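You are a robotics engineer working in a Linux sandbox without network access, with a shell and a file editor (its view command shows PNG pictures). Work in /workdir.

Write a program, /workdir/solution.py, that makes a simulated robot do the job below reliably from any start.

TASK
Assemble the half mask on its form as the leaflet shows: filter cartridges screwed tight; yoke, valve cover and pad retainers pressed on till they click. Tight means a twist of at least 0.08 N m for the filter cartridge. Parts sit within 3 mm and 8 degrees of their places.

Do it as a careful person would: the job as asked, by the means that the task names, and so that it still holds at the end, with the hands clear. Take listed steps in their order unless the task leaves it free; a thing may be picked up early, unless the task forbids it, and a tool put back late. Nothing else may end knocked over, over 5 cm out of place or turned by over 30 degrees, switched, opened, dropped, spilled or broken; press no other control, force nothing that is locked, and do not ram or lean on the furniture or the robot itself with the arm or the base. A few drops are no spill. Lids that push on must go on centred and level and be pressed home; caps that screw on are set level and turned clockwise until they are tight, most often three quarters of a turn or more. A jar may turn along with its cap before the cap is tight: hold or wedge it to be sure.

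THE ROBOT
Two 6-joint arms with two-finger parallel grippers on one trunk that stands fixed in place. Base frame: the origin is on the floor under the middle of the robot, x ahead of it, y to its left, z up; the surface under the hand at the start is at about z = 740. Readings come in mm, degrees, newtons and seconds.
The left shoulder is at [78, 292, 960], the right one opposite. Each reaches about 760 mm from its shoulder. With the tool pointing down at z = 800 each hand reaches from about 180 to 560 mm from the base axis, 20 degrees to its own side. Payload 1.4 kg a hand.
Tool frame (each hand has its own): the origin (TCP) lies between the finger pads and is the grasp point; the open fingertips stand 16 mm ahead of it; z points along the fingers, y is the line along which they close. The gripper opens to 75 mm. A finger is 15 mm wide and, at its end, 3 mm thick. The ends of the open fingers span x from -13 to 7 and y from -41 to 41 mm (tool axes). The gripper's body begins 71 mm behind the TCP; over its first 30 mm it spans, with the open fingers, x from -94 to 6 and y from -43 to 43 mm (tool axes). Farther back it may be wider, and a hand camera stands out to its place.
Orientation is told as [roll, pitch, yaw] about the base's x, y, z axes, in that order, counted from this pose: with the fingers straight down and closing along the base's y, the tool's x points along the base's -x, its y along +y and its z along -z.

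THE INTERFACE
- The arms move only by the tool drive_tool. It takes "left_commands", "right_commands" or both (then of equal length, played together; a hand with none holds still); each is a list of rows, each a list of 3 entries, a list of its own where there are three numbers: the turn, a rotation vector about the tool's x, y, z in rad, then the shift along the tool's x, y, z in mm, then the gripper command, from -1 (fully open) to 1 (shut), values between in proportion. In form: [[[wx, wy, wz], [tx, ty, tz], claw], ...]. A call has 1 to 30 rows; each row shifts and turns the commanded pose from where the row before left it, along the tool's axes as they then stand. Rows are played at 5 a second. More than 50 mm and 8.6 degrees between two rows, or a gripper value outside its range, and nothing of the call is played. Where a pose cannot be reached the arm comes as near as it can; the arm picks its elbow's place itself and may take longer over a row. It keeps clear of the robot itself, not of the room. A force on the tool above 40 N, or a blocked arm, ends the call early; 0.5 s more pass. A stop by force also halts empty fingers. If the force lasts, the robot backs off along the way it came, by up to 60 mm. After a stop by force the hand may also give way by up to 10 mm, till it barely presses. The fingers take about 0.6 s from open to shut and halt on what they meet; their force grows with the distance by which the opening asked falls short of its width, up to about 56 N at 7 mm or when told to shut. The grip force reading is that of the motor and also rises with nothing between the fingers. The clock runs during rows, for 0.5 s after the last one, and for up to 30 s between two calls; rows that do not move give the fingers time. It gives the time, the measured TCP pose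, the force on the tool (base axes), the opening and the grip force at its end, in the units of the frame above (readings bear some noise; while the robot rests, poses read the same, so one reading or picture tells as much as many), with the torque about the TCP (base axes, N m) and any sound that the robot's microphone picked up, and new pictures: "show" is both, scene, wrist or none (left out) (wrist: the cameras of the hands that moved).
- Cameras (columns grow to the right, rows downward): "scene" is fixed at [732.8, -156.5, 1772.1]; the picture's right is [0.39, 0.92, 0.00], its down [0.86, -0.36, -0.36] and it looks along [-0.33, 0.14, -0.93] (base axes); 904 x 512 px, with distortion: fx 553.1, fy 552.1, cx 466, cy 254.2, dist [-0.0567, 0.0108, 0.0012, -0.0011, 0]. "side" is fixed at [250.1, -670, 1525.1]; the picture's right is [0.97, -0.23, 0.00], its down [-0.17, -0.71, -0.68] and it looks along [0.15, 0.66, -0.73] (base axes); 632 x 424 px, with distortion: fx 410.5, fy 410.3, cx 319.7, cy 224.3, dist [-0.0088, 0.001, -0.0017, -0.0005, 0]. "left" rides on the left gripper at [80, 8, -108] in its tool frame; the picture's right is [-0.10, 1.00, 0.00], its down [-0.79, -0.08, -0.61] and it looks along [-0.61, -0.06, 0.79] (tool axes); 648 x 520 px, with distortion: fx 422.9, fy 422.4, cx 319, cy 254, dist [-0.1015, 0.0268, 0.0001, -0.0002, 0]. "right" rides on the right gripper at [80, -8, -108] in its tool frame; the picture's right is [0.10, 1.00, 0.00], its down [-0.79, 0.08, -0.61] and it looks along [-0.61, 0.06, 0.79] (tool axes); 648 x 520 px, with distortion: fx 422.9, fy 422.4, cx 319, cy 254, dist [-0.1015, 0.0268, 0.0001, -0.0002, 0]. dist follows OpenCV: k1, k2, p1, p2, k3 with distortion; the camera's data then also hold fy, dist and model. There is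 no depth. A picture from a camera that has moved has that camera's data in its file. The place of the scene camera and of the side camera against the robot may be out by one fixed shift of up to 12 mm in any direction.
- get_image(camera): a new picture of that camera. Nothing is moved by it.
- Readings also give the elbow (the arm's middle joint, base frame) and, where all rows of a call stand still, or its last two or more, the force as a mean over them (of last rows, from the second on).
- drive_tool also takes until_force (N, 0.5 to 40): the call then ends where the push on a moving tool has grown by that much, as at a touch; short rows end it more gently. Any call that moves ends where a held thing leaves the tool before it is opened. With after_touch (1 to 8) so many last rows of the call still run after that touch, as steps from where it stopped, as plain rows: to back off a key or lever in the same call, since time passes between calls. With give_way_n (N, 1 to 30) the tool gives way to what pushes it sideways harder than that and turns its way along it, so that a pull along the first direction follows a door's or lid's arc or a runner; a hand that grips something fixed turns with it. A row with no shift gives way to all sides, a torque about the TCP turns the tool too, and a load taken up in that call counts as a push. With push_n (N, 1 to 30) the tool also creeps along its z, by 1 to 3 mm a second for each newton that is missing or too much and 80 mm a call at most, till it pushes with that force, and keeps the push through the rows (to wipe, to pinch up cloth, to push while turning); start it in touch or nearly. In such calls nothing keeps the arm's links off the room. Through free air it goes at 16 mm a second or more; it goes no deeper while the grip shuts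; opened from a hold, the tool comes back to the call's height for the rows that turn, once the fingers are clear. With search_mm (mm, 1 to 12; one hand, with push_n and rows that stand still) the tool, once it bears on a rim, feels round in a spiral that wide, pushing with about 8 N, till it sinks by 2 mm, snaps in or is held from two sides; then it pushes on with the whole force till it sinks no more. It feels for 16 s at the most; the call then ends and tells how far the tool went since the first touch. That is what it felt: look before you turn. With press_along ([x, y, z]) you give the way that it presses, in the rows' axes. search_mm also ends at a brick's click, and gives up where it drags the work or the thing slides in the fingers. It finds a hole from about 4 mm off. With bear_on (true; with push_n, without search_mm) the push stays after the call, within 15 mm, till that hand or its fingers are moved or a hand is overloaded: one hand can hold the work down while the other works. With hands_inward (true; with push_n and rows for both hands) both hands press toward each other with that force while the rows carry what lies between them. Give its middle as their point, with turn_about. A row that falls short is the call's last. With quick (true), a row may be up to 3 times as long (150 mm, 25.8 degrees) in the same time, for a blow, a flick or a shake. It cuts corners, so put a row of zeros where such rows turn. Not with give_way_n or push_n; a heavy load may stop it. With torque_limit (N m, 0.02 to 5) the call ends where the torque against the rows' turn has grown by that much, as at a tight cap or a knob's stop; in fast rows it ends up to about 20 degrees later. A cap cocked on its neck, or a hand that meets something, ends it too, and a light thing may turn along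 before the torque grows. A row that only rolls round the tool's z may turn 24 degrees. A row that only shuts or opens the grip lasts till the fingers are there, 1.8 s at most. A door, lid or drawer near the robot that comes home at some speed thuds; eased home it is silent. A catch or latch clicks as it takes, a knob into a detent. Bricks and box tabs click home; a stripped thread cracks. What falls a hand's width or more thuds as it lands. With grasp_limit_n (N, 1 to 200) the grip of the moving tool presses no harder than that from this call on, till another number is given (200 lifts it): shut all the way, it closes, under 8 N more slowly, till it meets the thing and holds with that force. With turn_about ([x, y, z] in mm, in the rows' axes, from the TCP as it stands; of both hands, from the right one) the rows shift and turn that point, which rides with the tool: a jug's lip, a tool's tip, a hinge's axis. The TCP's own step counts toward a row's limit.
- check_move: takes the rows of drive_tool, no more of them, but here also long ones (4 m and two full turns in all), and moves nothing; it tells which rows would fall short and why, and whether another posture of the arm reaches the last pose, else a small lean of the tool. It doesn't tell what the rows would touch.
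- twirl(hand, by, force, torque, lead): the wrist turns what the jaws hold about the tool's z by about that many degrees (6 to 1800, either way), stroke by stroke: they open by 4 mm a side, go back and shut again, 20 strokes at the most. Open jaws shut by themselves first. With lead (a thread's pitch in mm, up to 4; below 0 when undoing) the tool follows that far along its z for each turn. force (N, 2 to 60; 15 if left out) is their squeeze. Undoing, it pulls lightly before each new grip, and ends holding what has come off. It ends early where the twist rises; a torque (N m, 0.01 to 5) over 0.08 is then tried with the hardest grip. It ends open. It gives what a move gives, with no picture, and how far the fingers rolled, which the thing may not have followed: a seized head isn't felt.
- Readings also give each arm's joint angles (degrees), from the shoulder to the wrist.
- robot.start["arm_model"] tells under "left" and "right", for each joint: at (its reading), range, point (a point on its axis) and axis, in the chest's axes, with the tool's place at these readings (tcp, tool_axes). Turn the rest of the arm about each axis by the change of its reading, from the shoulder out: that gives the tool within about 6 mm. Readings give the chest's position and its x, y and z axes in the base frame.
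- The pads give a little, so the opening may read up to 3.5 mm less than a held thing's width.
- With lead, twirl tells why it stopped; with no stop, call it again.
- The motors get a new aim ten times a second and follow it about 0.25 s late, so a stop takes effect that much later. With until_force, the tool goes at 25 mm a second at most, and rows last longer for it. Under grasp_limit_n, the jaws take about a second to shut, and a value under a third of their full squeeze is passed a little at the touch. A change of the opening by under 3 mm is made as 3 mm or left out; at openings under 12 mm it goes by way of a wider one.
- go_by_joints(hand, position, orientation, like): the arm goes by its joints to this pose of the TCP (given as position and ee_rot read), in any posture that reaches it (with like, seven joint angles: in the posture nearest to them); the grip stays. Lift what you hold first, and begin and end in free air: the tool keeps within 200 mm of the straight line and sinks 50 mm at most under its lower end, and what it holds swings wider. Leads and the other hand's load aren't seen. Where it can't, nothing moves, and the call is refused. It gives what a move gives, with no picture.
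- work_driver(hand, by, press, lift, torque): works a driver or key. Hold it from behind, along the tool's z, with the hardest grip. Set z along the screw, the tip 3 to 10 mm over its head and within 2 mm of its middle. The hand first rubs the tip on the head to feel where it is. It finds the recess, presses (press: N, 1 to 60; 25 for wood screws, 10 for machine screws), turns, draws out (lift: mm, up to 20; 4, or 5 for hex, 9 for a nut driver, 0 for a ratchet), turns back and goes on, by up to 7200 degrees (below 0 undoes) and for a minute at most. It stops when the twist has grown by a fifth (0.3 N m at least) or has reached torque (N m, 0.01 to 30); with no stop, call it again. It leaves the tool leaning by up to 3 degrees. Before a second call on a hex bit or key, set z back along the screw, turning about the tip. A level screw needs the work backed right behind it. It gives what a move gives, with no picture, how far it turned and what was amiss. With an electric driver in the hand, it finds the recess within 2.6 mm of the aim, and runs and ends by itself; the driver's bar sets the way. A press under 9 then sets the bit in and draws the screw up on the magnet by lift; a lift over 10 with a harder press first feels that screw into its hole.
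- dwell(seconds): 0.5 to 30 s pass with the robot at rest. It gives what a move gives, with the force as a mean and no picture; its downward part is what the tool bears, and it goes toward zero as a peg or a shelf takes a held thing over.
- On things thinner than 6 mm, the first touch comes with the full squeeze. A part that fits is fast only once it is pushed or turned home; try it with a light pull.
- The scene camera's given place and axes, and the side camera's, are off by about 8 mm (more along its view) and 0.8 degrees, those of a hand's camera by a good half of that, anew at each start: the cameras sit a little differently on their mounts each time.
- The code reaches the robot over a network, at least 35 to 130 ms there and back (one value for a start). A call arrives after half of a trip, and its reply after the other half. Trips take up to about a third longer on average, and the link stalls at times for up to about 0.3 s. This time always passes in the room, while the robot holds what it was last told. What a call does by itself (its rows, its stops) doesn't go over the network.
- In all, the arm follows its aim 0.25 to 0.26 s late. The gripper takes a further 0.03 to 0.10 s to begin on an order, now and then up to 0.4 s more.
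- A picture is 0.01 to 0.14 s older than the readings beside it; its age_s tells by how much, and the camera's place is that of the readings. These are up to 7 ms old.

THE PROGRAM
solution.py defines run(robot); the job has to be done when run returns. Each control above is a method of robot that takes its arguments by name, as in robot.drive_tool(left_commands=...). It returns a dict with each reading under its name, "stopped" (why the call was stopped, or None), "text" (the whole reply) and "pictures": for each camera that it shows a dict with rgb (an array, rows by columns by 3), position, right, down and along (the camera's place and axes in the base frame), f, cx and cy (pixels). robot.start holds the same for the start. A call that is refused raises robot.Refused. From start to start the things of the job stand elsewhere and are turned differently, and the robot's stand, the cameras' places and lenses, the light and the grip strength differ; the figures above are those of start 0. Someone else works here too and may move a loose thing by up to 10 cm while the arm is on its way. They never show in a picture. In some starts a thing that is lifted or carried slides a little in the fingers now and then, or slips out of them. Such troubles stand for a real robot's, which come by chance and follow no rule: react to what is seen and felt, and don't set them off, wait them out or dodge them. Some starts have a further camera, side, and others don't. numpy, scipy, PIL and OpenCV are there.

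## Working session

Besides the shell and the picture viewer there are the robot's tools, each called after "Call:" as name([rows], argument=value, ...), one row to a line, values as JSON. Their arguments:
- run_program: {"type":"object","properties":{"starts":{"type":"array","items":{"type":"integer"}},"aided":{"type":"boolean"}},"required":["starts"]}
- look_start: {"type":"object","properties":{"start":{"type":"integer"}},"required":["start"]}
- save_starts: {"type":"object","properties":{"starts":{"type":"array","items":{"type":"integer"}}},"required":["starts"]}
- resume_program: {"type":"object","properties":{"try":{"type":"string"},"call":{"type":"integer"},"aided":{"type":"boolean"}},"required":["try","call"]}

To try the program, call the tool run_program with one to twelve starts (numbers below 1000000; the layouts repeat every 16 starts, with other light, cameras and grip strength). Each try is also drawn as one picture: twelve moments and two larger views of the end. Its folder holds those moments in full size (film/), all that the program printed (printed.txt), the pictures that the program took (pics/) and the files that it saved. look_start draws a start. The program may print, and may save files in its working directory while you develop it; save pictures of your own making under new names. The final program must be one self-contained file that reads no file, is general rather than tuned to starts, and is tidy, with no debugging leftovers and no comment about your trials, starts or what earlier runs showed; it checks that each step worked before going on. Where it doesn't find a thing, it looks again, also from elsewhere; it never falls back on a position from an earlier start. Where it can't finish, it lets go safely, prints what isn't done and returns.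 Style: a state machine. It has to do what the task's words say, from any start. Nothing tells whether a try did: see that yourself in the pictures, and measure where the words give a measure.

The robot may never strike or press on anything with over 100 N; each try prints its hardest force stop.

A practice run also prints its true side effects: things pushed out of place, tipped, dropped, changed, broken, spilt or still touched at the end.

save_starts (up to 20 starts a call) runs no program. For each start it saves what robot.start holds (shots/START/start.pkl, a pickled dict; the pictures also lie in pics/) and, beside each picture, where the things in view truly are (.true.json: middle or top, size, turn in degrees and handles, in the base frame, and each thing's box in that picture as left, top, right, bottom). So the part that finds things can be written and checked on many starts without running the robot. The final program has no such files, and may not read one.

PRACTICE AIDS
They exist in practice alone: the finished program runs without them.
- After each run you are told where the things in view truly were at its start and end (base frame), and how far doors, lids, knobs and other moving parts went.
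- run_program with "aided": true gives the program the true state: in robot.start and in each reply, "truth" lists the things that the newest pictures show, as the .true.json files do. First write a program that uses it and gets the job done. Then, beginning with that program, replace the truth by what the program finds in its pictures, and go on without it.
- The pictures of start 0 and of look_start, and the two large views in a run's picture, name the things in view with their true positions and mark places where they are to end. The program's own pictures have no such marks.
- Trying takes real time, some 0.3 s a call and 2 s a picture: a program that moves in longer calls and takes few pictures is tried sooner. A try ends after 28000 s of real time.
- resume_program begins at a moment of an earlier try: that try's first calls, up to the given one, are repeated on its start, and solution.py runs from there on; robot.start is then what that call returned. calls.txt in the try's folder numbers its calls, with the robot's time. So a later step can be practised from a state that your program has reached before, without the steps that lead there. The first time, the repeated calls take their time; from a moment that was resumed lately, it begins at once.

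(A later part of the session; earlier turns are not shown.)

Call:
run_program(starts=[170,172,173,174,177,178,179,180,183,184,187,191], aided=true)

```text
start 170: the program ran to its end; ended at 1360 s after 838 calls; force stops 0; side effects: none; picture: runs/062_start170/film.png
truly, at the start (base frame, mm): mask facepiece middle [548.0, 155.0, 773.0], turned 33.0 degrees; inlet valve middle [468.0, 276.0, 748.0], turned -82.0 degrees; inlet valve middle [350.0, -117.0, 748.0], turned 149.0 degrees; outlet valve middle [413.0, 226.0, 748.0], turned -16.0 degrees; dust pad middle [664.0, -327.0, 745.0], turned -9.0 degrees; dust pad middle [437.0, -296.0, 745.0], turned 98.0 degrees; valve cover middle [333.0, 145.0, 752.0], turned -115.0 degrees; strap yoke middle [623.0, 300.0, 746.0], turned -36.0 degrees; filter cartridge middle [438.0, -179.0, 758.0], turned -155.0 degrees; pad retainer middle [431.0, -397.0, 747.0], turned 144.0 degrees; filter cartridge middle [438.0, -76.0, 758.0], turned 24.0 degrees; pad retainer middle [451.0, -537.0, 747.0], turned 179.0 degrees
truly, at the end (base frame, mm): mask facepiece middle [554.0, -70.0, 783.0], turned -91.0 degrees; inlet valve middle [556.0, -110.0, 820.0], turned -147.0 degrees; inlet valve middle [557.0, -30.0, 820.0], turned 146.0 degrees; outlet valve middle [515.0, -69.0, 820.0], turned -47.0 degrees; dust pad middle [555.0, -111.0, 844.0], turned 11.0 degrees; dust pad middle [557.0, -30.0, 844.0], turned 131.0 degrees; valve cover middle [514.0, -69.0, 821.0], turned -152.0 degrees; strap yoke middle [595.0, -71.0, 808.0], turned -91.0 degrees; filter cartridge middle [557.0, -30.0, 826.0], turned 30.0 degrees; pad retainer middle [555.0, -110.0, 845.0], turned 178.0 degrees;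 filter cartridge middle [555.0, -110.0, 826.0], turned -151.0 degrees; pad retainer middle [557.0, -30.0, 845.0], turned -132.0 degrees; yellow wedge middle [493.0, -659.0, 753.0], turned 180.0 degrees
FETCH: the yoke is not where it was

start 172: the program ran to its end; ended at 1407 s after 918 calls; force stops 0; side effects: none; picture: runs/062_start172/film.png
truly, at the start (base frame, mm): mask facepiece middle [552.0, 253.0, 773.0], turned -40.0 degrees; inlet valve middle [388.0, 46.0, 748.0], turned 1.0 degrees; inlet valve middle [426.0, -7.0, 748.0], turned 156.0 degrees; outlet valve middle [329.0, 108.0, 748.0], turned 19.0 degrees; dust pad middle [688.0, -477.0, 745.0], turned -120.0 degrees; dust pad middle [654.0, -345.0, 745.0], turned -113.0 degrees; valve cover middle [462.0, 119.0, 752.0], turned -8.0 degrees; strap yoke middle [604.0, 414.0, 746.0], turned -9.0 degrees; filter cartridge middle [606.0, -200.0, 758.0], turned 12.0 degrees; pad retainer middle [501.0, -189.0, 747.0], turned -158.0 degrees; filter cartridge middle [310.0, -245.0, 758.0], turned -3.0 degrees; pad retainer middle [573.0, -332.0, 747.0], turned -176.0 degrees; yellow wedge middle [493.0, -609.0, 753.0], turned 180.0 degrees; red wedge middle [475.0, -722.0, 753.0], turned -3.0 degrees; red wedge middle [590.0, -609.0, 753.0], turned 0.0 degrees
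truly, at the end (base frame, mm): mask facepiece middle [554.0, -20.0, 783.0], turned -91.0 degrees; inlet valve middle [556.0, 19.0, 820.0], turned 26.0 degrees; inlet valve middle [555.0, -60.0, 820.0], turned 149.0 degrees; outlet valve middle [515.0, -19.0, 820.0], turned -11.0 degrees; dust pad middle [555.0, -59.0, 844.0], turned -75.0 degrees; dust pad middle [557.0, 19.0, 844.0], turned -40.0 degrees; valve cover middle [514.0, -19.0, 821.0], turned -21.0 degrees; strap yoke middle [595.0, -21.0, 808.0], turned -91.0 degrees; filter cartridge middle [557.0, 20.0, 826.0], turned -146.0 degrees; pad retainer middle [556.0, -60.0, 845.0], turned -143.0 degrees; filter cartridge middle [556.0, -60.0, 826.0], turned 80.0 degrees; pad retainer middle [557.0, 20.0, 845.0], turned -145.0 degrees; yellow wedge middle [493.0, -609.0, 753.0], turned 180.0 degrees
FETCH: the inlet valve is not where it was
OFFER: a pose is out of reach

start 173: the program ran to its end; ended at 1343 s after 836 calls; force stops 0; side effects: none; picture: runs/062_start173/film.png
truly, at the start (base frame, mm): mask facepiece middle [603.0, 138.0, 773.0], turned 111.0 degrees; inlet valve middle [397.0, 167.0, 748.0], turned -103.0 degrees; inlet valve middle [299.0, 114.0, 748.0], turned 46.0 degrees; outlet valve middle [569.0, 252.0, 748.0], turned 147.0 degrees; dust pad middle [366.0, -353.0, 745.0], turned -71.0 degrees; dust pad middle [470.0, -385.0, 745.0], turned 20.0 degrees; valve cover middle [501.0, 351.0, 752.0], turned -120.0 degrees; strap yoke middle [463.0, 45.0, 746.0], turned -118.0 degrees; filter cartridge middle [465.0, -238.0, 758.0], turned -53.0 degrees; pad retainer middle [308.0, -182.0, 747.0], turned 152.0 degrees; filter cartridge middle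 [375.0, -34.0, 758.0], turned 165.0 degrees; pad retainer middle [624.0, -316.0, 747.0], turned 80.0 degrees
truly, at the end (base frame, mm): mask facepiece middle [554.0, -70.0, 783.0], turned -91.0 degrees; inlet valve middle [556.0, -110.0, 820.0], turned -139.0 degrees; inlet valve middle [557.0, -31.0, 820.0], turned 14.0 degrees; outlet valve middle [514.0, -69.0, 820.0], turned 111.0 degrees; dust pad middle [555.0, -110.0, 844.0], turned -36.0 degrees; dust pad middle [557.0, -30.0, 844.0], turned 60.0 degrees; valve cover middle [514.0, -69.0, 821.0], turned -168.0 degrees; strap yoke middle [595.0, -71.0, 808.0], turned -91.0 degrees; filter cartridge middle [555.0, -110.0, 826.0], turned 128.0 degrees; pad retainer middle [555.0, -110.0, 845.0], turned 145.0 degrees; filter cartridge middle [557.0, -30.0, 826.0], turned -28.0 degrees; pad retainer middle [557.0, -30.0, 845.0], turned 110.0 degrees; yellow wedge middle [493.0, -659.0, 753.0], turned 180.0 degrees
FETCH: the dust pad is not where it was

start 174: the program ran to its end; ended at 1343 s after 875 calls; force stops 0; side effects: none; picture: runs/062_start174/film.png
truly, at the start (base frame, mm): mask facepiece middle [381.0, 169.0, 773.0], turned -22.0 degrees; inlet valve middle [516.0, 225.0, 748.0], turned -171.0 degrees; inlet valve middle [560.0, -41.0, 748.0], turned -68.0 degrees; outlet valve middle [695.0, 475.0, 748.0], turned 32.0 degrees; dust pad middle [495.0, -74.0, 745.0], turned 173.0 degrees; dust pad middle [244.0, -157.0, 745.0], turned -17.0 degrees; valve cover middle [544.0, 394.0, 752.0], turned 111.0 degrees; strap yoke middle [533.0, 314.0, 746.0], turned -23.0 degrees; filter cartridge middle [474.0, -226.0, 758.0], turned -111.0 degrees; pad retainer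 middle [335.0, -117.0, 747.0], turned 58.0 degrees; filter cartridge middle [741.0, -185.0, 758.0], turned -122.0 degrees; pad retainer middle [336.0, -309.0, 747.0], turned -28.0 degrees; yellow wedge middle [493.0, -509.0, 753.0], turned 180.0 degrees; red wedge middle [475.0, -622.0, 753.0], turned -3.0 degrees; red wedge middle [590.0, -509.0, 753.0], turned 0.0 degrees; purple wedge middle [608.0, -623.0, 753.0], turned 177.0 degrees
truly, at the end (base frame, mm): mask facepiece middle [554.0, 79.0, 783.0], turned -90.0 degrees; inlet valve middle [557.0, 119.0, 820.0], turned -179.0 degrees; inlet valve middle [556.0, 40.0, 820.0], turned -59.0 degrees; outlet valve middle [514.0, 79.0, 820.0], turned -33.0 degrees; dust pad middle [557.0, 118.0, 844.0], turned -166.0 degrees; dust pad middle [556.0, 40.0, 844.0], turned 109.0 degrees; valve cover middle [514.0, 80.0, 821.0], turned 71.0 degrees; strap yoke middle [595.0, 79.0, 808.0], turned -90.0 degrees; filter cartridge middle [557.0, 119.0, 826.0], turned 149.0 degrees; pad retainer middle [557.0, 119.0, 845.0], turned 87.0 degrees; filter cartridge middle [556.0, 39.0, 826.0], turned 86.0 degrees; pad retainer middle [556.0, 39.0, 845.0], turned 77.0 degrees; yellow wedge middle [493.0, -509.0, 753.0], turned 180.0 degrees; red wedge middle [475.0, -622.0, 753.0], turned -3.0 degrees; red wedge middle [590.0, -509.0, 753.0], turned 0.0 degrees

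start 177: the program ran to its end; ended at 1250 s after 806 calls; force stops 0; side effects: none; picture: runs/062_start177/film.png
truly, at the start (base frame, mm): mask facepiece middle [506.0, 289.0, 773.0], turned -43.0 degrees; inlet valve middle [543.0, 38.0, 748.0], turned -155.0 degrees; inlet valve middle [643.0, -25.0, 748.0], turned -124.0 degrees; outlet valve middle [573.0, 127.0, 748.0], turned -45.0 degrees; dust pad middle [560.0, -311.0, 745.0], turned -152.0 degrees; dust pad middle [270.0, -260.0, 745.0], turned -14.0 degrees; valve cover middle [272.0, 78.0, 752.0], turned -111.0 degrees; strap yoke middle [624.0, 222.0, 746.0], turned -95.0 degrees; filter cartridge middle [457.0, -241.0, 758.0], turned -162.0 degrees; pad retainer middle [462.0, -346.0, 747.0], turned 83.0 degrees; filter cartridge middle [359.0, -166.0, 758.0], turned -68.0 degrees; pad retainer middle [465.0, -464.0, 747.0], turned -10.0 degrees
truly, at the end (base frame, mm): mask facepiece middle [554.0, -120.0, 783.0], turned -91.0 degrees; inlet valve middle [555.0, -160.0, 820.0], turned 180.0 degrees; inlet valve middle [557.0, -81.0, 820.0], turned -110.0 degrees; outlet valve middle [514.0, -119.0, 820.0], turned -70.0 degrees; dust pad middle [557.0, -80.0, 844.0], turned -123.0 degrees; dust pad middle [555.0, -159.0, 844.0], turned 81.0 degrees; valve cover middle [514.0, -119.0, 821.0], turned -155.0 degrees; strap yoke middle [595.0, -121.0, 808.0], turned -92.0 degrees; filter cartridge middle [557.0, -80.0, 826.0], turned 13.0 degrees; pad retainer middle [555.0, -160.0, 845.0], turned 99.0 degrees; filter cartridge middle [555.0, -160.0, 826.0], turned 92.0 degrees; pad retainer middle [557.0, -80.0, 845.0], turned 34.0 degrees
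DRAG: something is in the hand's way

start 178: the program ran to its end; ended at 1350 s after 811 calls; force stops 0; side effects: none; picture: runs/062_start178/film.png
truly, at the start (base frame, mm): mask facepiece middle [633.0, 300.0, 773.0], turned 149.0 degrees; inlet valve middle [327.0, 161.0, 748.0], turned -161.0 degrees; inlet valve middle [446.0, 60.0, 748.0], turned 131.0 degrees; outlet valve middle [335.0, -32.0, 748.0], turned -93.0 degrees; dust pad middle [288.0, -360.0, 745.0], turned -158.0 degrees; dust pad middle [359.0, -157.0, 745.0], turned -48.0 degrees; valve cover middle [373.0, 268.0, 752.0], turned 112.0 degrees; strap yoke middle [429.0, -10.0, 746.0], turned -168.0 degrees; filter cartridge middle [326.0, -487.0, 758.0], turned -140.0 degrees; pad retainer middle [625.0, -466.0, 747.0], turned -179.0 degrees; filter cartridge middle [360.0, -580.0, 758.0], turned -178.0 degrees; pad retainer middle [575.0, -328.0, 747.0], turned 55.0 degrees
truly, at the end (base frame, mm): mask facepiece middle [554.0, -120.0, 783.0], turned -91.0 degrees; inlet valve middle [556.0, -160.0, 820.0], turned 155.0 degrees; inlet valve middle [558.0, -80.0, 820.0], turned 110.0 degrees; outlet valve middle [515.0, -119.0, 820.0], turned -122.0 degrees; dust pad middle [556.0, -160.0, 844.0], turned -84.0 degrees; dust pad middle [558.0, -80.0, 844.0], turned -53.0 degrees; valve cover middle [514.0, -120.0, 821.0], turned 20.0 degrees; strap yoke middle [595.0, -121.0, 808.0], turned -89.0 degrees; filter cartridge middle [556.0, -160.0, 826.0], turned 84.0 degrees; pad retainer middle [556.0, -160.0, 845.0], turned -151.0 degrees; filter cartridge middle [557.0, -80.0, 826.0], turned 65.0 degrees; pad retainer middle [557.0, -80.0, 845.0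], turned 79.0 degrees

start 179: the program ran to its end; ended at 1390 s after 909 calls; force stops 0; side effects: none; picture: runs/062_start179/film.png
truly, at the start (base frame, mm): mask facepiece middle [572.0, 56.0, 773.0], turned -156.0 degrees; inlet valve middle [638.0, 265.0, 748.0], turned 142.0 degrees; inlet valve middle [495.0, -227.0, 748.0], turned 132.0 degrees; outlet valve middle [521.0, 258.0, 748.0], turned 155.0 degrees; dust pad middle [389.0, -171.0, 745.0], turned -22.0 degrees; dust pad middle [330.0, -295.0, 745.0], turned -136.0 degrees; valve cover middle [322.0, 153.0, 752.0], turned 65.0 degrees; strap yoke middle [683.0, 183.0, 746.0], turned -162.0 degrees; filter cartridge middle [571.0, -432.0, 758.0], turned -112.0 degrees; pad retainer middle [513.0, -299.0, 747.0], turned 121.0 degrees; filter cartridge middle [368.0, -75.0, 758.0], turned -174.0 degrees; pad retainer middle [729.0, -427.0, 747.0], turned -69.0 degrees; yellow wedge middle [493.0, -709.0, 753.0], turned 180.0 degrees
truly, at the end (base frame, mm): mask facepiece middle [554.0, -120.0, 783.0], turned -91.0 degrees; inlet valve middle [556.0, -160.0, 820.0], turned 59.0 degrees; inlet valve middle [557.0, -81.0, 820.0], turned -125.0 degrees; outlet valve middle [514.0, -119.0, 820.0], turned 116.0 degrees; dust pad middle [557.0, -80.0, 844.0], turned -11.0 degrees; dust pad middle [554.0, -161.0, 844.0], turned -121.0 degrees; valve cover middle [514.0, -119.0, 821.0], turned 25.0 degrees; strap yoke middle [595.0, -121.0, 808.0], turned 89.0 degrees; filter cartridge middle [557.0, -80.0, 826.0], turned 99.0 degrees; pad retainer middle [557.0, -80.0, 845.0], turned 146.0 degrees; filter cartridge middle [555.0, -160.0, 826.0], turned -29.0 degrees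; pad retainer middle [555.0, -160.0, 845.0], turned -44.0 degrees
FETCH: the inlet valve is not where it was

start 180: the program ran to its end; ended at 1336 s after 846 calls; force stops 0; side effects: none; picture: runs/062_start180/film.png
truly, at the start (base frame, mm): mask facepiece middle [514.0, 201.0, 773.0], turned 164.0 degrees; inlet valve middle [670.0, 222.0, 748.0], turned -19.0 degrees; inlet valve middle [364.0, 174.0, 748.0], turned -176.0 degrees; outlet valve middle [526.0, 342.0, 748.0], turned 57.0 degrees; dust pad middle [352.0, 17.0, 745.0], turned -83.0 degrees; dust pad middle [501.0, -179.0, 745.0], turned 177.0 degrees; valve cover middle [579.0, 382.0, 752.0], turned 178.0 degrees; strap yoke middle [757.0, 355.0, 746.0], turned -67.0 degrees; filter cartridge middle [432.0, 52.0, 758.0], turned -171.0 degrees; pad retainer middle [493.0, -420.0, 747.0], turned 139.0 degrees; filter cartridge middle [407.0, -175.0, 758.0], turned -44.0 degrees; pad retainer middle [774.0, -307.0, 747.0], turned 93.0 degrees
truly, at the end (base frame, mm): mask facepiece middle [554.0, -20.0, 783.0], turned -91.0 degrees; inlet valve middle [556.0, -60.0, 820.0], turned -46.0 degrees; outlet valve middle [514.0, -20.0, 820.0], turned 15.0 degrees; dust pad middle [556.0, 20.0, 844.0], turned -69.0 degrees; dust pad middle [555.0, -60.0, 844.0], turned -166.0 degrees; valve cover middle [514.0, -20.0, 821.0], turned 132.0 degrees; strap yoke middle [595.0, -21.0, 808.0], turned -91.0 degrees; filter cartridge middle [556.0, -60.0, 826.0], turned 2.0 degrees; pad retainer middle [557.0, 20.0, 845.0], turned -171.0 degrees; filter cartridge middle [557.0, 20.0, 826.0], turned 149.0 degrees; pad retainer middle [556.0, -60.0, 845.0], turned 119.0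 degrees; yellow wedge middle [493.0, -609.0, 753.0], turned 180.0 degrees

start 183: the program ran to its end; ended at 1234 s after 755 calls; force stops 0; side effects: none; picture: runs/062_start183/film.png
truly, at the start (base frame, mm): mask facepiece middle [614.0, 17.0, 773.0], turned 180.0 degrees; inlet valve middle [453.0, 62.0, 748.0], turned -72.0 degrees; inlet valve middle [404.0, -163.0, 748.0], turned -98.0 degrees; outlet valve middle [460.0, 116.0, 748.0], turned -98.0 degrees; dust pad middle [378.0, -573.0, 745.0], turned 83.0 degrees; dust pad middle [476.0, -323.0, 745.0], turned 143.0 degrees; valve cover middle [387.0, 79.0, 752.0], turned -154.0 degrees; strap yoke middle [710.0, 213.0, 746.0], turned 143.0 degrees; filter cartridge middle [431.0, -15.0, 758.0], turned -99.0 degrees; pad retainer middle [395.0, -411.0, 747.0], turned 106.0 degrees; filter cartridge middle [388.0, -266.0, 758.0], turned 74.0 degrees; pad retainer middle [653.0, -435.0, 747.0], turned 107.0 degrees
truly, at the end (base frame, mm): mask facepiece middle [554.0, -170.0, 783.0], turned -91.0 degrees; inlet valve middle [557.0, -131.0, 820.0], turned -96.0 degrees; outlet valve middle [515.0, -170.0, 820.0], turned -129.0 degrees; dust pad middle [557.0, -130.0, 844.0], turned 144.0 degrees; dust pad middle [555.0, -210.0, 844.0], turned 160.0 degrees; valve cover middle [514.0, -169.0, 821.0], turned 169.0 degrees; strap yoke middle [595.0, -171.0, 808.0], turned 89.0 degrees; filter cartridge middle [557.0, -130.0, 826.0], turned 59.0 degrees; pad retainer middle [557.0, -130.0, 845.0], turned 156.0 degrees; filter cartridge middle [555.0, -210.0, 826.0], turned -102.0 degrees; pad retainer middle [555.0, -210.0, 845.0], turned 132.0 degrees

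start 184: the program ran to its end; ended at 1347 s after 876 calls; force stops 0; side effects: none; picture: runs/062_start184/film.png
truly, at the start (base frame, mm): mask facepiece middle [717.0, 336.0, 773.0], turned 65.0 degrees; inlet valve middle [597.0, 337.0, 748.0], turned 170.0 degrees; inlet valve middle [557.0, -199.0, 748.0], turned -86.0 degrees; outlet valve middle [520.0, 314.0, 748.0], turned 155.0 degrees; dust pad middle [486.0, -162.0, 745.0], turned -86.0 degrees; dust pad middle [337.0, -211.0, 745.0], turned 47.0 degrees; valve cover middle [532.0, 428.0, 752.0], turned -58.0 degrees; strap yoke middle [228.0, 97.0, 746.0], turned -140.0 degrees; filter cartridge middle [392.0, -98.0, 758.0], turned -154.0 degrees; pad retainer middle [418.0, -362.0, 747.0], turned 50.0 degrees; filter cartridge middle [375.0, -3.0, 758.0], turned -35.0 degrees; pad retainer middle [716.0, -327.0, 747.0], turned -121.0 degrees; yellow wedge middle [493.0, -609.0, 753.0], turned 180.0 degrees; red wedge middle [590.0, -609.0, 753.0], turned 0.0 degrees; red wedge middle [475.0, -722.0, 753.0], turned -3.0 degrees
truly, at the end (base frame, mm): mask facepiece middle [554.0, -20.0, 783.0], turned -91.0 degrees; inlet valve middle [558.0, 20.0, 820.0], turned 135.0 degrees; inlet valve middle [556.0, -59.0, 820.0], turned -71.0 degrees; outlet valve middle [515.0, -19.0, 820.0], turned 116.0 degrees; dust pad middle [556.0, -60.0, 844.0], turned -76.0 degrees; dust pad middle [557.0, 21.0, 844.0], turned 78.0 degrees; valve cover middle [514.0, -19.0, 821.0], turned -114.0 degrees; strap yoke middle [595.0, -21.0, 808.0], turned 89.0 degrees; filter cartridge middle [556.0, -60.0, 826.0], turned 5.0 degrees; pad retainer middle [557.0, 20.0, 845.0], turned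 82.0 degrees; filter cartridge middle [557.0, 20.0, 826.0], turned 124.0 degrees; pad retainer middle [556.0, -60.0, 845.0], turned -91.0 degrees; yellow wedge middle [493.0, -609.0, 753.0], turned 180.0 degrees

start 187: the program ran to its end; ended at 1266 s after 800 calls; force stops 0; side effects: none; picture: runs/062_start187/film.png
truly, at the start (base frame, mm): mask facepiece middle [697.0, 179.0, 773.0], turned 113.0 degrees; inlet valve middle [464.0, 195.0, 748.0], turned 40.0 degrees; inlet valve middle [630.0, 49.0, 748.0], turned -33.0 degrees; outlet valve middle [475.0, -31.0, 748.0], turned -152.0 degrees; dust pad middle [378.0, -490.0, 745.0], turned -99.0 degrees; dust pad middle [677.0, -515.0, 745.0], turned -138.0 degrees; valve cover middle [370.0, -96.0, 752.0], turned -88.0 degrees; strap yoke middle [448.0, 79.0, 746.0], turned 14.0 degrees; filter cartridge middle [369.0, -586.0, 758.0], turned -81.0 degrees; pad retainer middle [400.0, -281.0, 747.0], turned 78.0 degrees; filter cartridge middle [517.0, -492.0, 758.0], turned -83.0 degrees; pad retainer middle [543.0, -342.0, 747.0], turned 27.0 degrees
truly, at the end (base frame, mm): mask facepiece middle [554.0, -170.0, 783.0], turned -91.0 degrees; inlet valve middle [556.0, -210.0, 820.0], turned -6.0 degrees; inlet valve middle [558.0, -130.0, 820.0], turned -88.0 degrees; outlet valve middle [515.0, -170.0, 820.0], turned -172.0 degrees; dust pad middle [557.0, -130.0, 844.0], turned -58.0 degrees; dust pad middle [556.0, -210.0, 844.0], turned -159.0 degrees; valve cover middle [514.0, -169.0, 821.0], turned -109.0 degrees; strap yoke middle [595.0, -171.0, 808.0], turned 88.0 degrees; filter cartridge middle [555.0, -210.0, 826.0], turned 143.0 degrees; pad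 retainer middle [555.0, -210.0, 845.0], turned 93.0 degrees; filter cartridge middle [557.0, -130.0, 826.0], turned 136.0 degrees; pad retainer middle [557.0, -130.0, 845.0], turned 57.0 degrees
FETCH: the inlet valve is not where it was

start 191: the program ran to its end; ended at 1475 s after 910 calls; force stops 0; side effects: none; picture: runs/062_start191/film.png
truly, at the start (base frame, mm): mask facepiece middle [318.0, -46.0, 773.0], turned 35.0 degrees; inlet valve middle [733.0, 323.0, 748.0], turned -65.0 degrees; inlet valve middle [470.0, 241.0, 748.0], turned 160.0 degrees; outlet valve middle [496.0, 116.0, 748.0], turned -102.0 degrees; dust pad middle [503.0, -476.0, 745.0], turned -107.0 degrees; dust pad middle [619.0, -178.0, 745.0], turned -67.0 degrees; valve cover middle [678.0, 16.0, 752.0], turned 29.0 degrees; strap yoke middle [370.0, 209.0, 746.0], turned 169.0 degrees; filter cartridge middle [744.0, -292.0, 758.0], turned -34.0 degrees; pad retainer middle [479.0, -184.0, 747.0], turned -32.0 degrees; filter cartridge middle [379.0, -254.0, 758.0], turned -136.0 degrees; pad retainer middle [415.0, -356.0, 747.0], turned -65.0 degrees
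truly, at the end (base frame, mm): mask facepiece middle [554.0, -20.0, 783.0], turned -90.0 degrees; inlet valve middle [557.0, -59.0, 820.0], turned -124.0 degrees; outlet valve middle [515.0, -20.0, 820.0], turned -123.0 degrees; dust pad middle [557.0, 20.0, 844.0], turned -46.0 degrees; dust pad middle [556.0, -59.0, 844.0], turned -52.0 degrees; valve cover middle [514.0, -20.0, 821.0], turned -22.0 degrees; strap yoke middle [595.0, -20.0, 808.0], turned 91.0 degrees; filter cartridge middle [557.0, -60.0, 826.0], turned 151.0 degrees; pad retainer middle [556.0, 20.0, 845.0], turned -5.0 degrees; filter cartridge middle [556.0, 20.0, 826.0], turned 66.0 degrees; pad retainer middle [557.0, -60.0, 845.0], turned -35.0 degrees; yellow wedge middle [493.0, -609.0, 753.0], turned 180.0 degrees
```

```bash
cd /workdir/dev; grep -n "yoke\|YOKE" src/*.py | head -30
```

```text
src/s25_parts.py:121:def yoke_shape():
src/s55_things.py:67:YOKE = Kind("yoke", yoke_shape(), 47, 12, level=3.5, squeeze=35, period=180, lumps=[(0, 0, 46, 10, 0, 12)],
src/s65_search.py:54:    YOKE: [("black", np.linspace((-44, 0, 9), (44, 0, 9), 16)), ("table", frame(54, 16, 3))],
src/s65_search.py:122:        reach = {LEAFLET: 170, YOKE: 30}.get(kind, 0.25 * kind.radius + 3)
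src/s80_plan.py:170:    The yoke is drawn by its nearer end, which also swings it round. A thing on the mask is pushed off it.
src/s80_plan.py:187:        anchor, half = (nearer_end, 10) if kind is YOKE else (middle, kind.radius)
src/s90_job.py:13:            Seat(YOKE, mask, (*LUG, 52), 10.1, rest=1.2, yaw=90, within=0.6, span=21, leans=tuple(range(-20, 21, 4))),
src/s90_job.py:33:        parts = [FACEPIECE, YOKE, OUTLET, INLET, INLET, COVER] + 2 * [CARTRIDGE, PAD, RETAINER]
src/s90_job.py:304:        may_lean = seat.kind is YOKE and seat.troubles % 2 == 0
```

View /workdir/runs/062_start179/film.png

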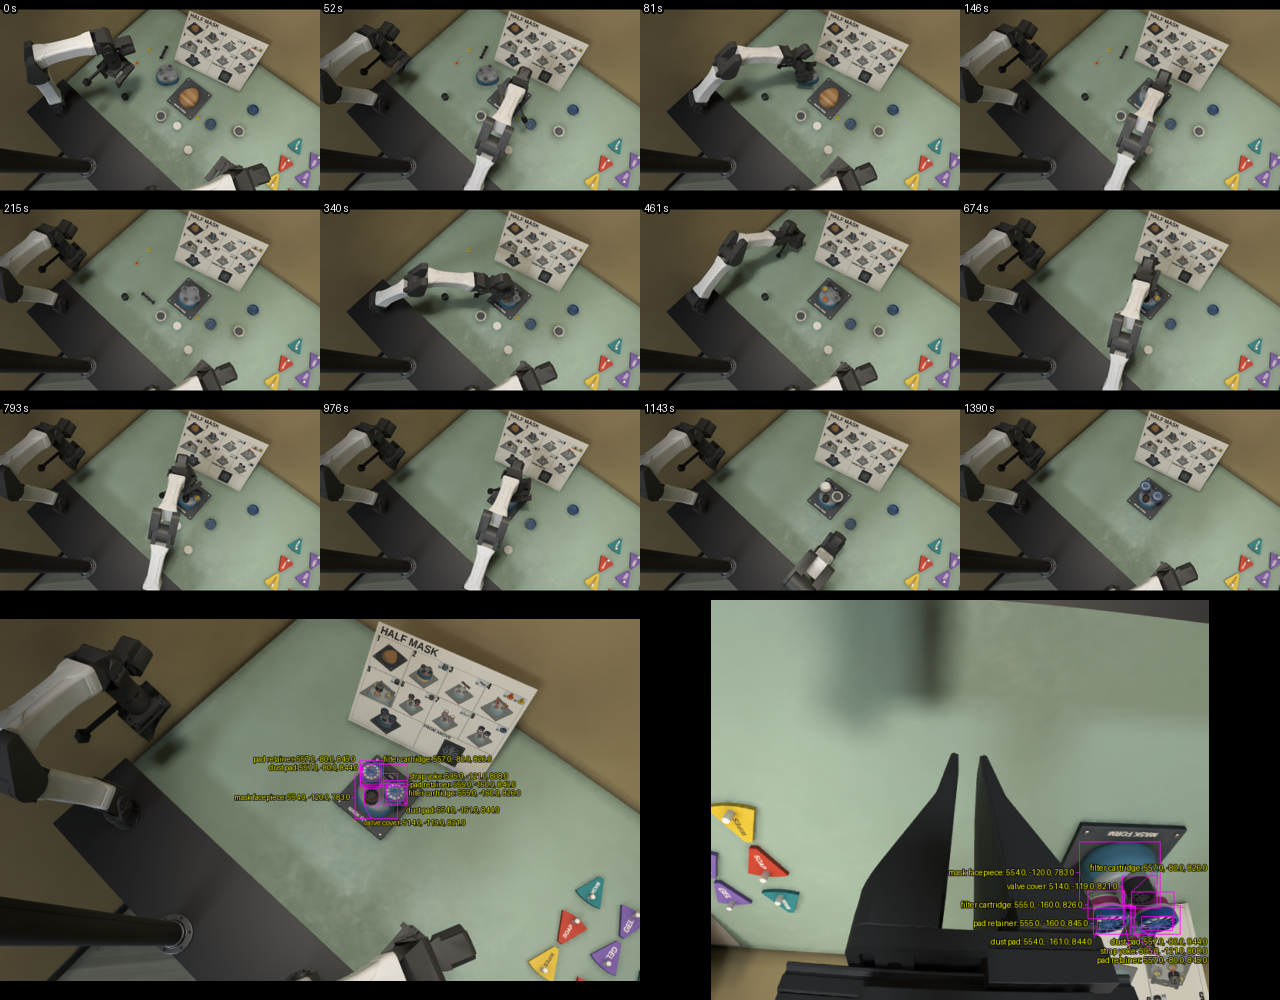

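```bash
cd /workdir/dev; grep -n -B12 -A14 "out of reach" /workdir/runs/062_start172/log.txt | cut -c1-170 | head -70; echo; grep -n -B10 -A10 "hand's way" /workdir/runs/062_start177/log.txt | cut -c1-170
```

```text
517-    v129 load dust pad OK s 0.83 n 85 sur 3.3 moved [-0.1  0.   0.1] [ 0.1 -0.3 -0.1] w 32.6
518-   sight [0.68 0.62 6.63] [ 0.2 -0.9 35.1]
519-      settle 2 [-0.6  0.5 -1.7]
520-    v130 see cartridge OK s 0.72 n 246 sur 1.4 at [554.9   4.8 808.3] 0.0 drift [-0.5 -1.9  0.1]
521-    v130 load dust pad OK s 0.74 n 85 sur 4.1 moved [-0.  -0.  -0.2] [ 0.2 -1.5 -0.1] w 32.6
522-   sight [-1.11  0.33  6.46] [ 0.1 -1.3 35.1]
523-      jump miss [1.3 1.  9.3] F [-7.0, -5.2, -1.4]
524-      settle 6 [-0.7 -0.2 -1.7]
525-    v131 see cartridge OK s 0.75 n 242 sur 1.3 at [554.9   4.8 808.3] 0.0 drift [-1.5 -0.8 -0.6]
526-    v131 load dust pad OK s 0.70 n 87 sur 0.9 moved [ 0.  -0.1 -0.5] [-0.7 -4.3  0.3] w 32.6
527-   sight [-2.1   0.08  6.47] [ 1.7 -4.  35. ]
528-      jump miss [-3.  -0.7 -7.5] F [11.3, 8.7, 0.3]
529:!! OFFER: a pose is out of reach
530-== c701 t1085 wall 1091 cpu 81 RECOVER dust pad right | masfac:554,-20,783/-91/0 inlval:556,20,820/26/0 inlval:556,-60,820/149/0 outval:515,-19,820/-10/0 duspad:559,2
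531-== c702 t1088 wall 1094 cpu 81 STAGE dust pad right | masfac:554,-20,783/-91/0 inlval:556,20,820/26/0 inlval:556,-60,820/149/0 outval:515,-19,820/-10/0 duspad:559,23,
532-    v132 load dust pad OK s 0.83 n 86 sur 0.5 moved [-0.1 -0.  -0.1] [ 0.6  0.6 -0.3] w 32.6
533-      relax [] moved [0.  0.1 1.2]
534-      grip [66.2] moved [ 1.4  1.  -0.1]
535-    v133 see dust pad OK s 0.66 n 105 sur 1.8 at [384.1   5.1 739.4] 0.0 drift [-0.8 -1.1 -1.8]
536-== c709 t1103 wall 1109 cpu 82 CHOOSE dust pad right | masfac:554,-20,783/-91/0 inlval:556,20,820/26/0 inlval:556,-60,820/149/0 outval:515,-19,820/-10/0 valcov:514,-1
537-== c709 t1103 wall 1109 cpu 82 CHOOSE dust pad right | masfac:554,-20,783/-91/0 inlval:556,20,820/26/0 inlval:556,-60,820/149/0 outval:515,-19,820/-10/0 valcov:514,-1
538-  plan dust pad [384.07   5.14] 22.0 left tilt 35 w 44 loose 0 spot None
539-== c710 t1111 wall 1115 cpu 83 FETCH dust pad left | masfac:554,-20,783/-91/0 inlval:556,20,820/26/0 inlval:556,-60,820/149/0 outval:515,-19,820/-10/0 valcov:514,-19,
540-    v134 see dust pad OK s 0.69 n 104 sur 1.1 at [387.5   3.5 739.4] 0.0 drift [ 0.1 -0.3  0.6]
541-      settle 1 [-0.6  0.9 -1.4]
542-    v135 see dust pad OK s 0.79 n 105 sur 0.7 at [387.6   3.3 739.5] 0.0 drift [ 0.2  0.1 -0. ]
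543-      settle 4 [-1.7  0.  -1.4]

88-== c95 t165 wall 200 cpu 23 INSPECT facepiece left | masfac:554,-120,784/-89/0 lea:810,-144,873/-90/0
89-    v023 see form OK s 0.88 n 58 sur 0.6 at [ 555.5 -114.5  741.6] 2.0 drift [0.7 0.9 0.3]
90-    v023 see facepiece OK s 0.78 n 597 sur 0.9 at [ 555.2 -114.4  751.9] 2.2 drift [ 0.3  0.2 -0.3]
91-   measure facepiece [-0.49  0.66  1.05]
92-== c96 t165 wall 202 cpu 24 CHOOSE yoke left | masfac:554,-120,783/-89/0 lea:810,-144,873/-90/0
93-== c96 t165 wall 203 cpu 24 DRAG yoke left | masfac:554,-120,783/-89/0 lea:810,-144,873/-90/0
94-      grip [75] moved [ 0.3  1.3 -1.8]
95-    v024 see yoke OK s 0.81 n 309 sur 0.8 at [620.3 232.3 741.6] 86.9 drift [-0.1  0.3  0.3]
96-      grip [0] moved [ 0.5 -0.1  3. ]
97-      jump miss [ 4.6  1.8 10.7] F [-14.5, 0.7, 0.5]
98:!! DRAG: something is in the hand's way
99-== c105 t187 wall 219 cpu 26 RECOVER yoke left | masfac:554,-120,783/-89/0 lea:810,-144,873/-90/0
100-      grip [12.] moved [-2.9 -0.7 -5.5]
101-== c107 t191 wall 221 cpu 26 SURVEY yoke left | masfac:554,-120,783/-89/0 lea:810,-144,873/-90/0
102-  things form fix 555,-114 | leafle fix 715,-134 | facepi fix 555,-114 | yoke loo 620,232 | outlet loo 569,137 | inlet  loo 541,44 | inlet  loo 459,55 | valve  loo 26
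103-== c109 t197 wall 227 cpu 27 CHOOSE yoke left | masfac:554,-120,783/-89/0
104-== c109 t197 wall 228 cpu 27 DRAG yoke left | masfac:554,-120,783/-89/0
105-    v025 see yoke OK s 0.83 n 309 sur 0.6 at [620.8 231.1 741.6] 86.9 drift [-0.3  0.2 -0.1]
106-      grip [0] moved [ 0.9 -0.9  4. ]
107-      settle 3 [ 1.3 -0.6  1.5]
108-== c124 t232 wall 249 cpu 28 SURVEY yoke left | masfac:554,-120,783/-89/0 lea:810,-144,873/-90/0
```

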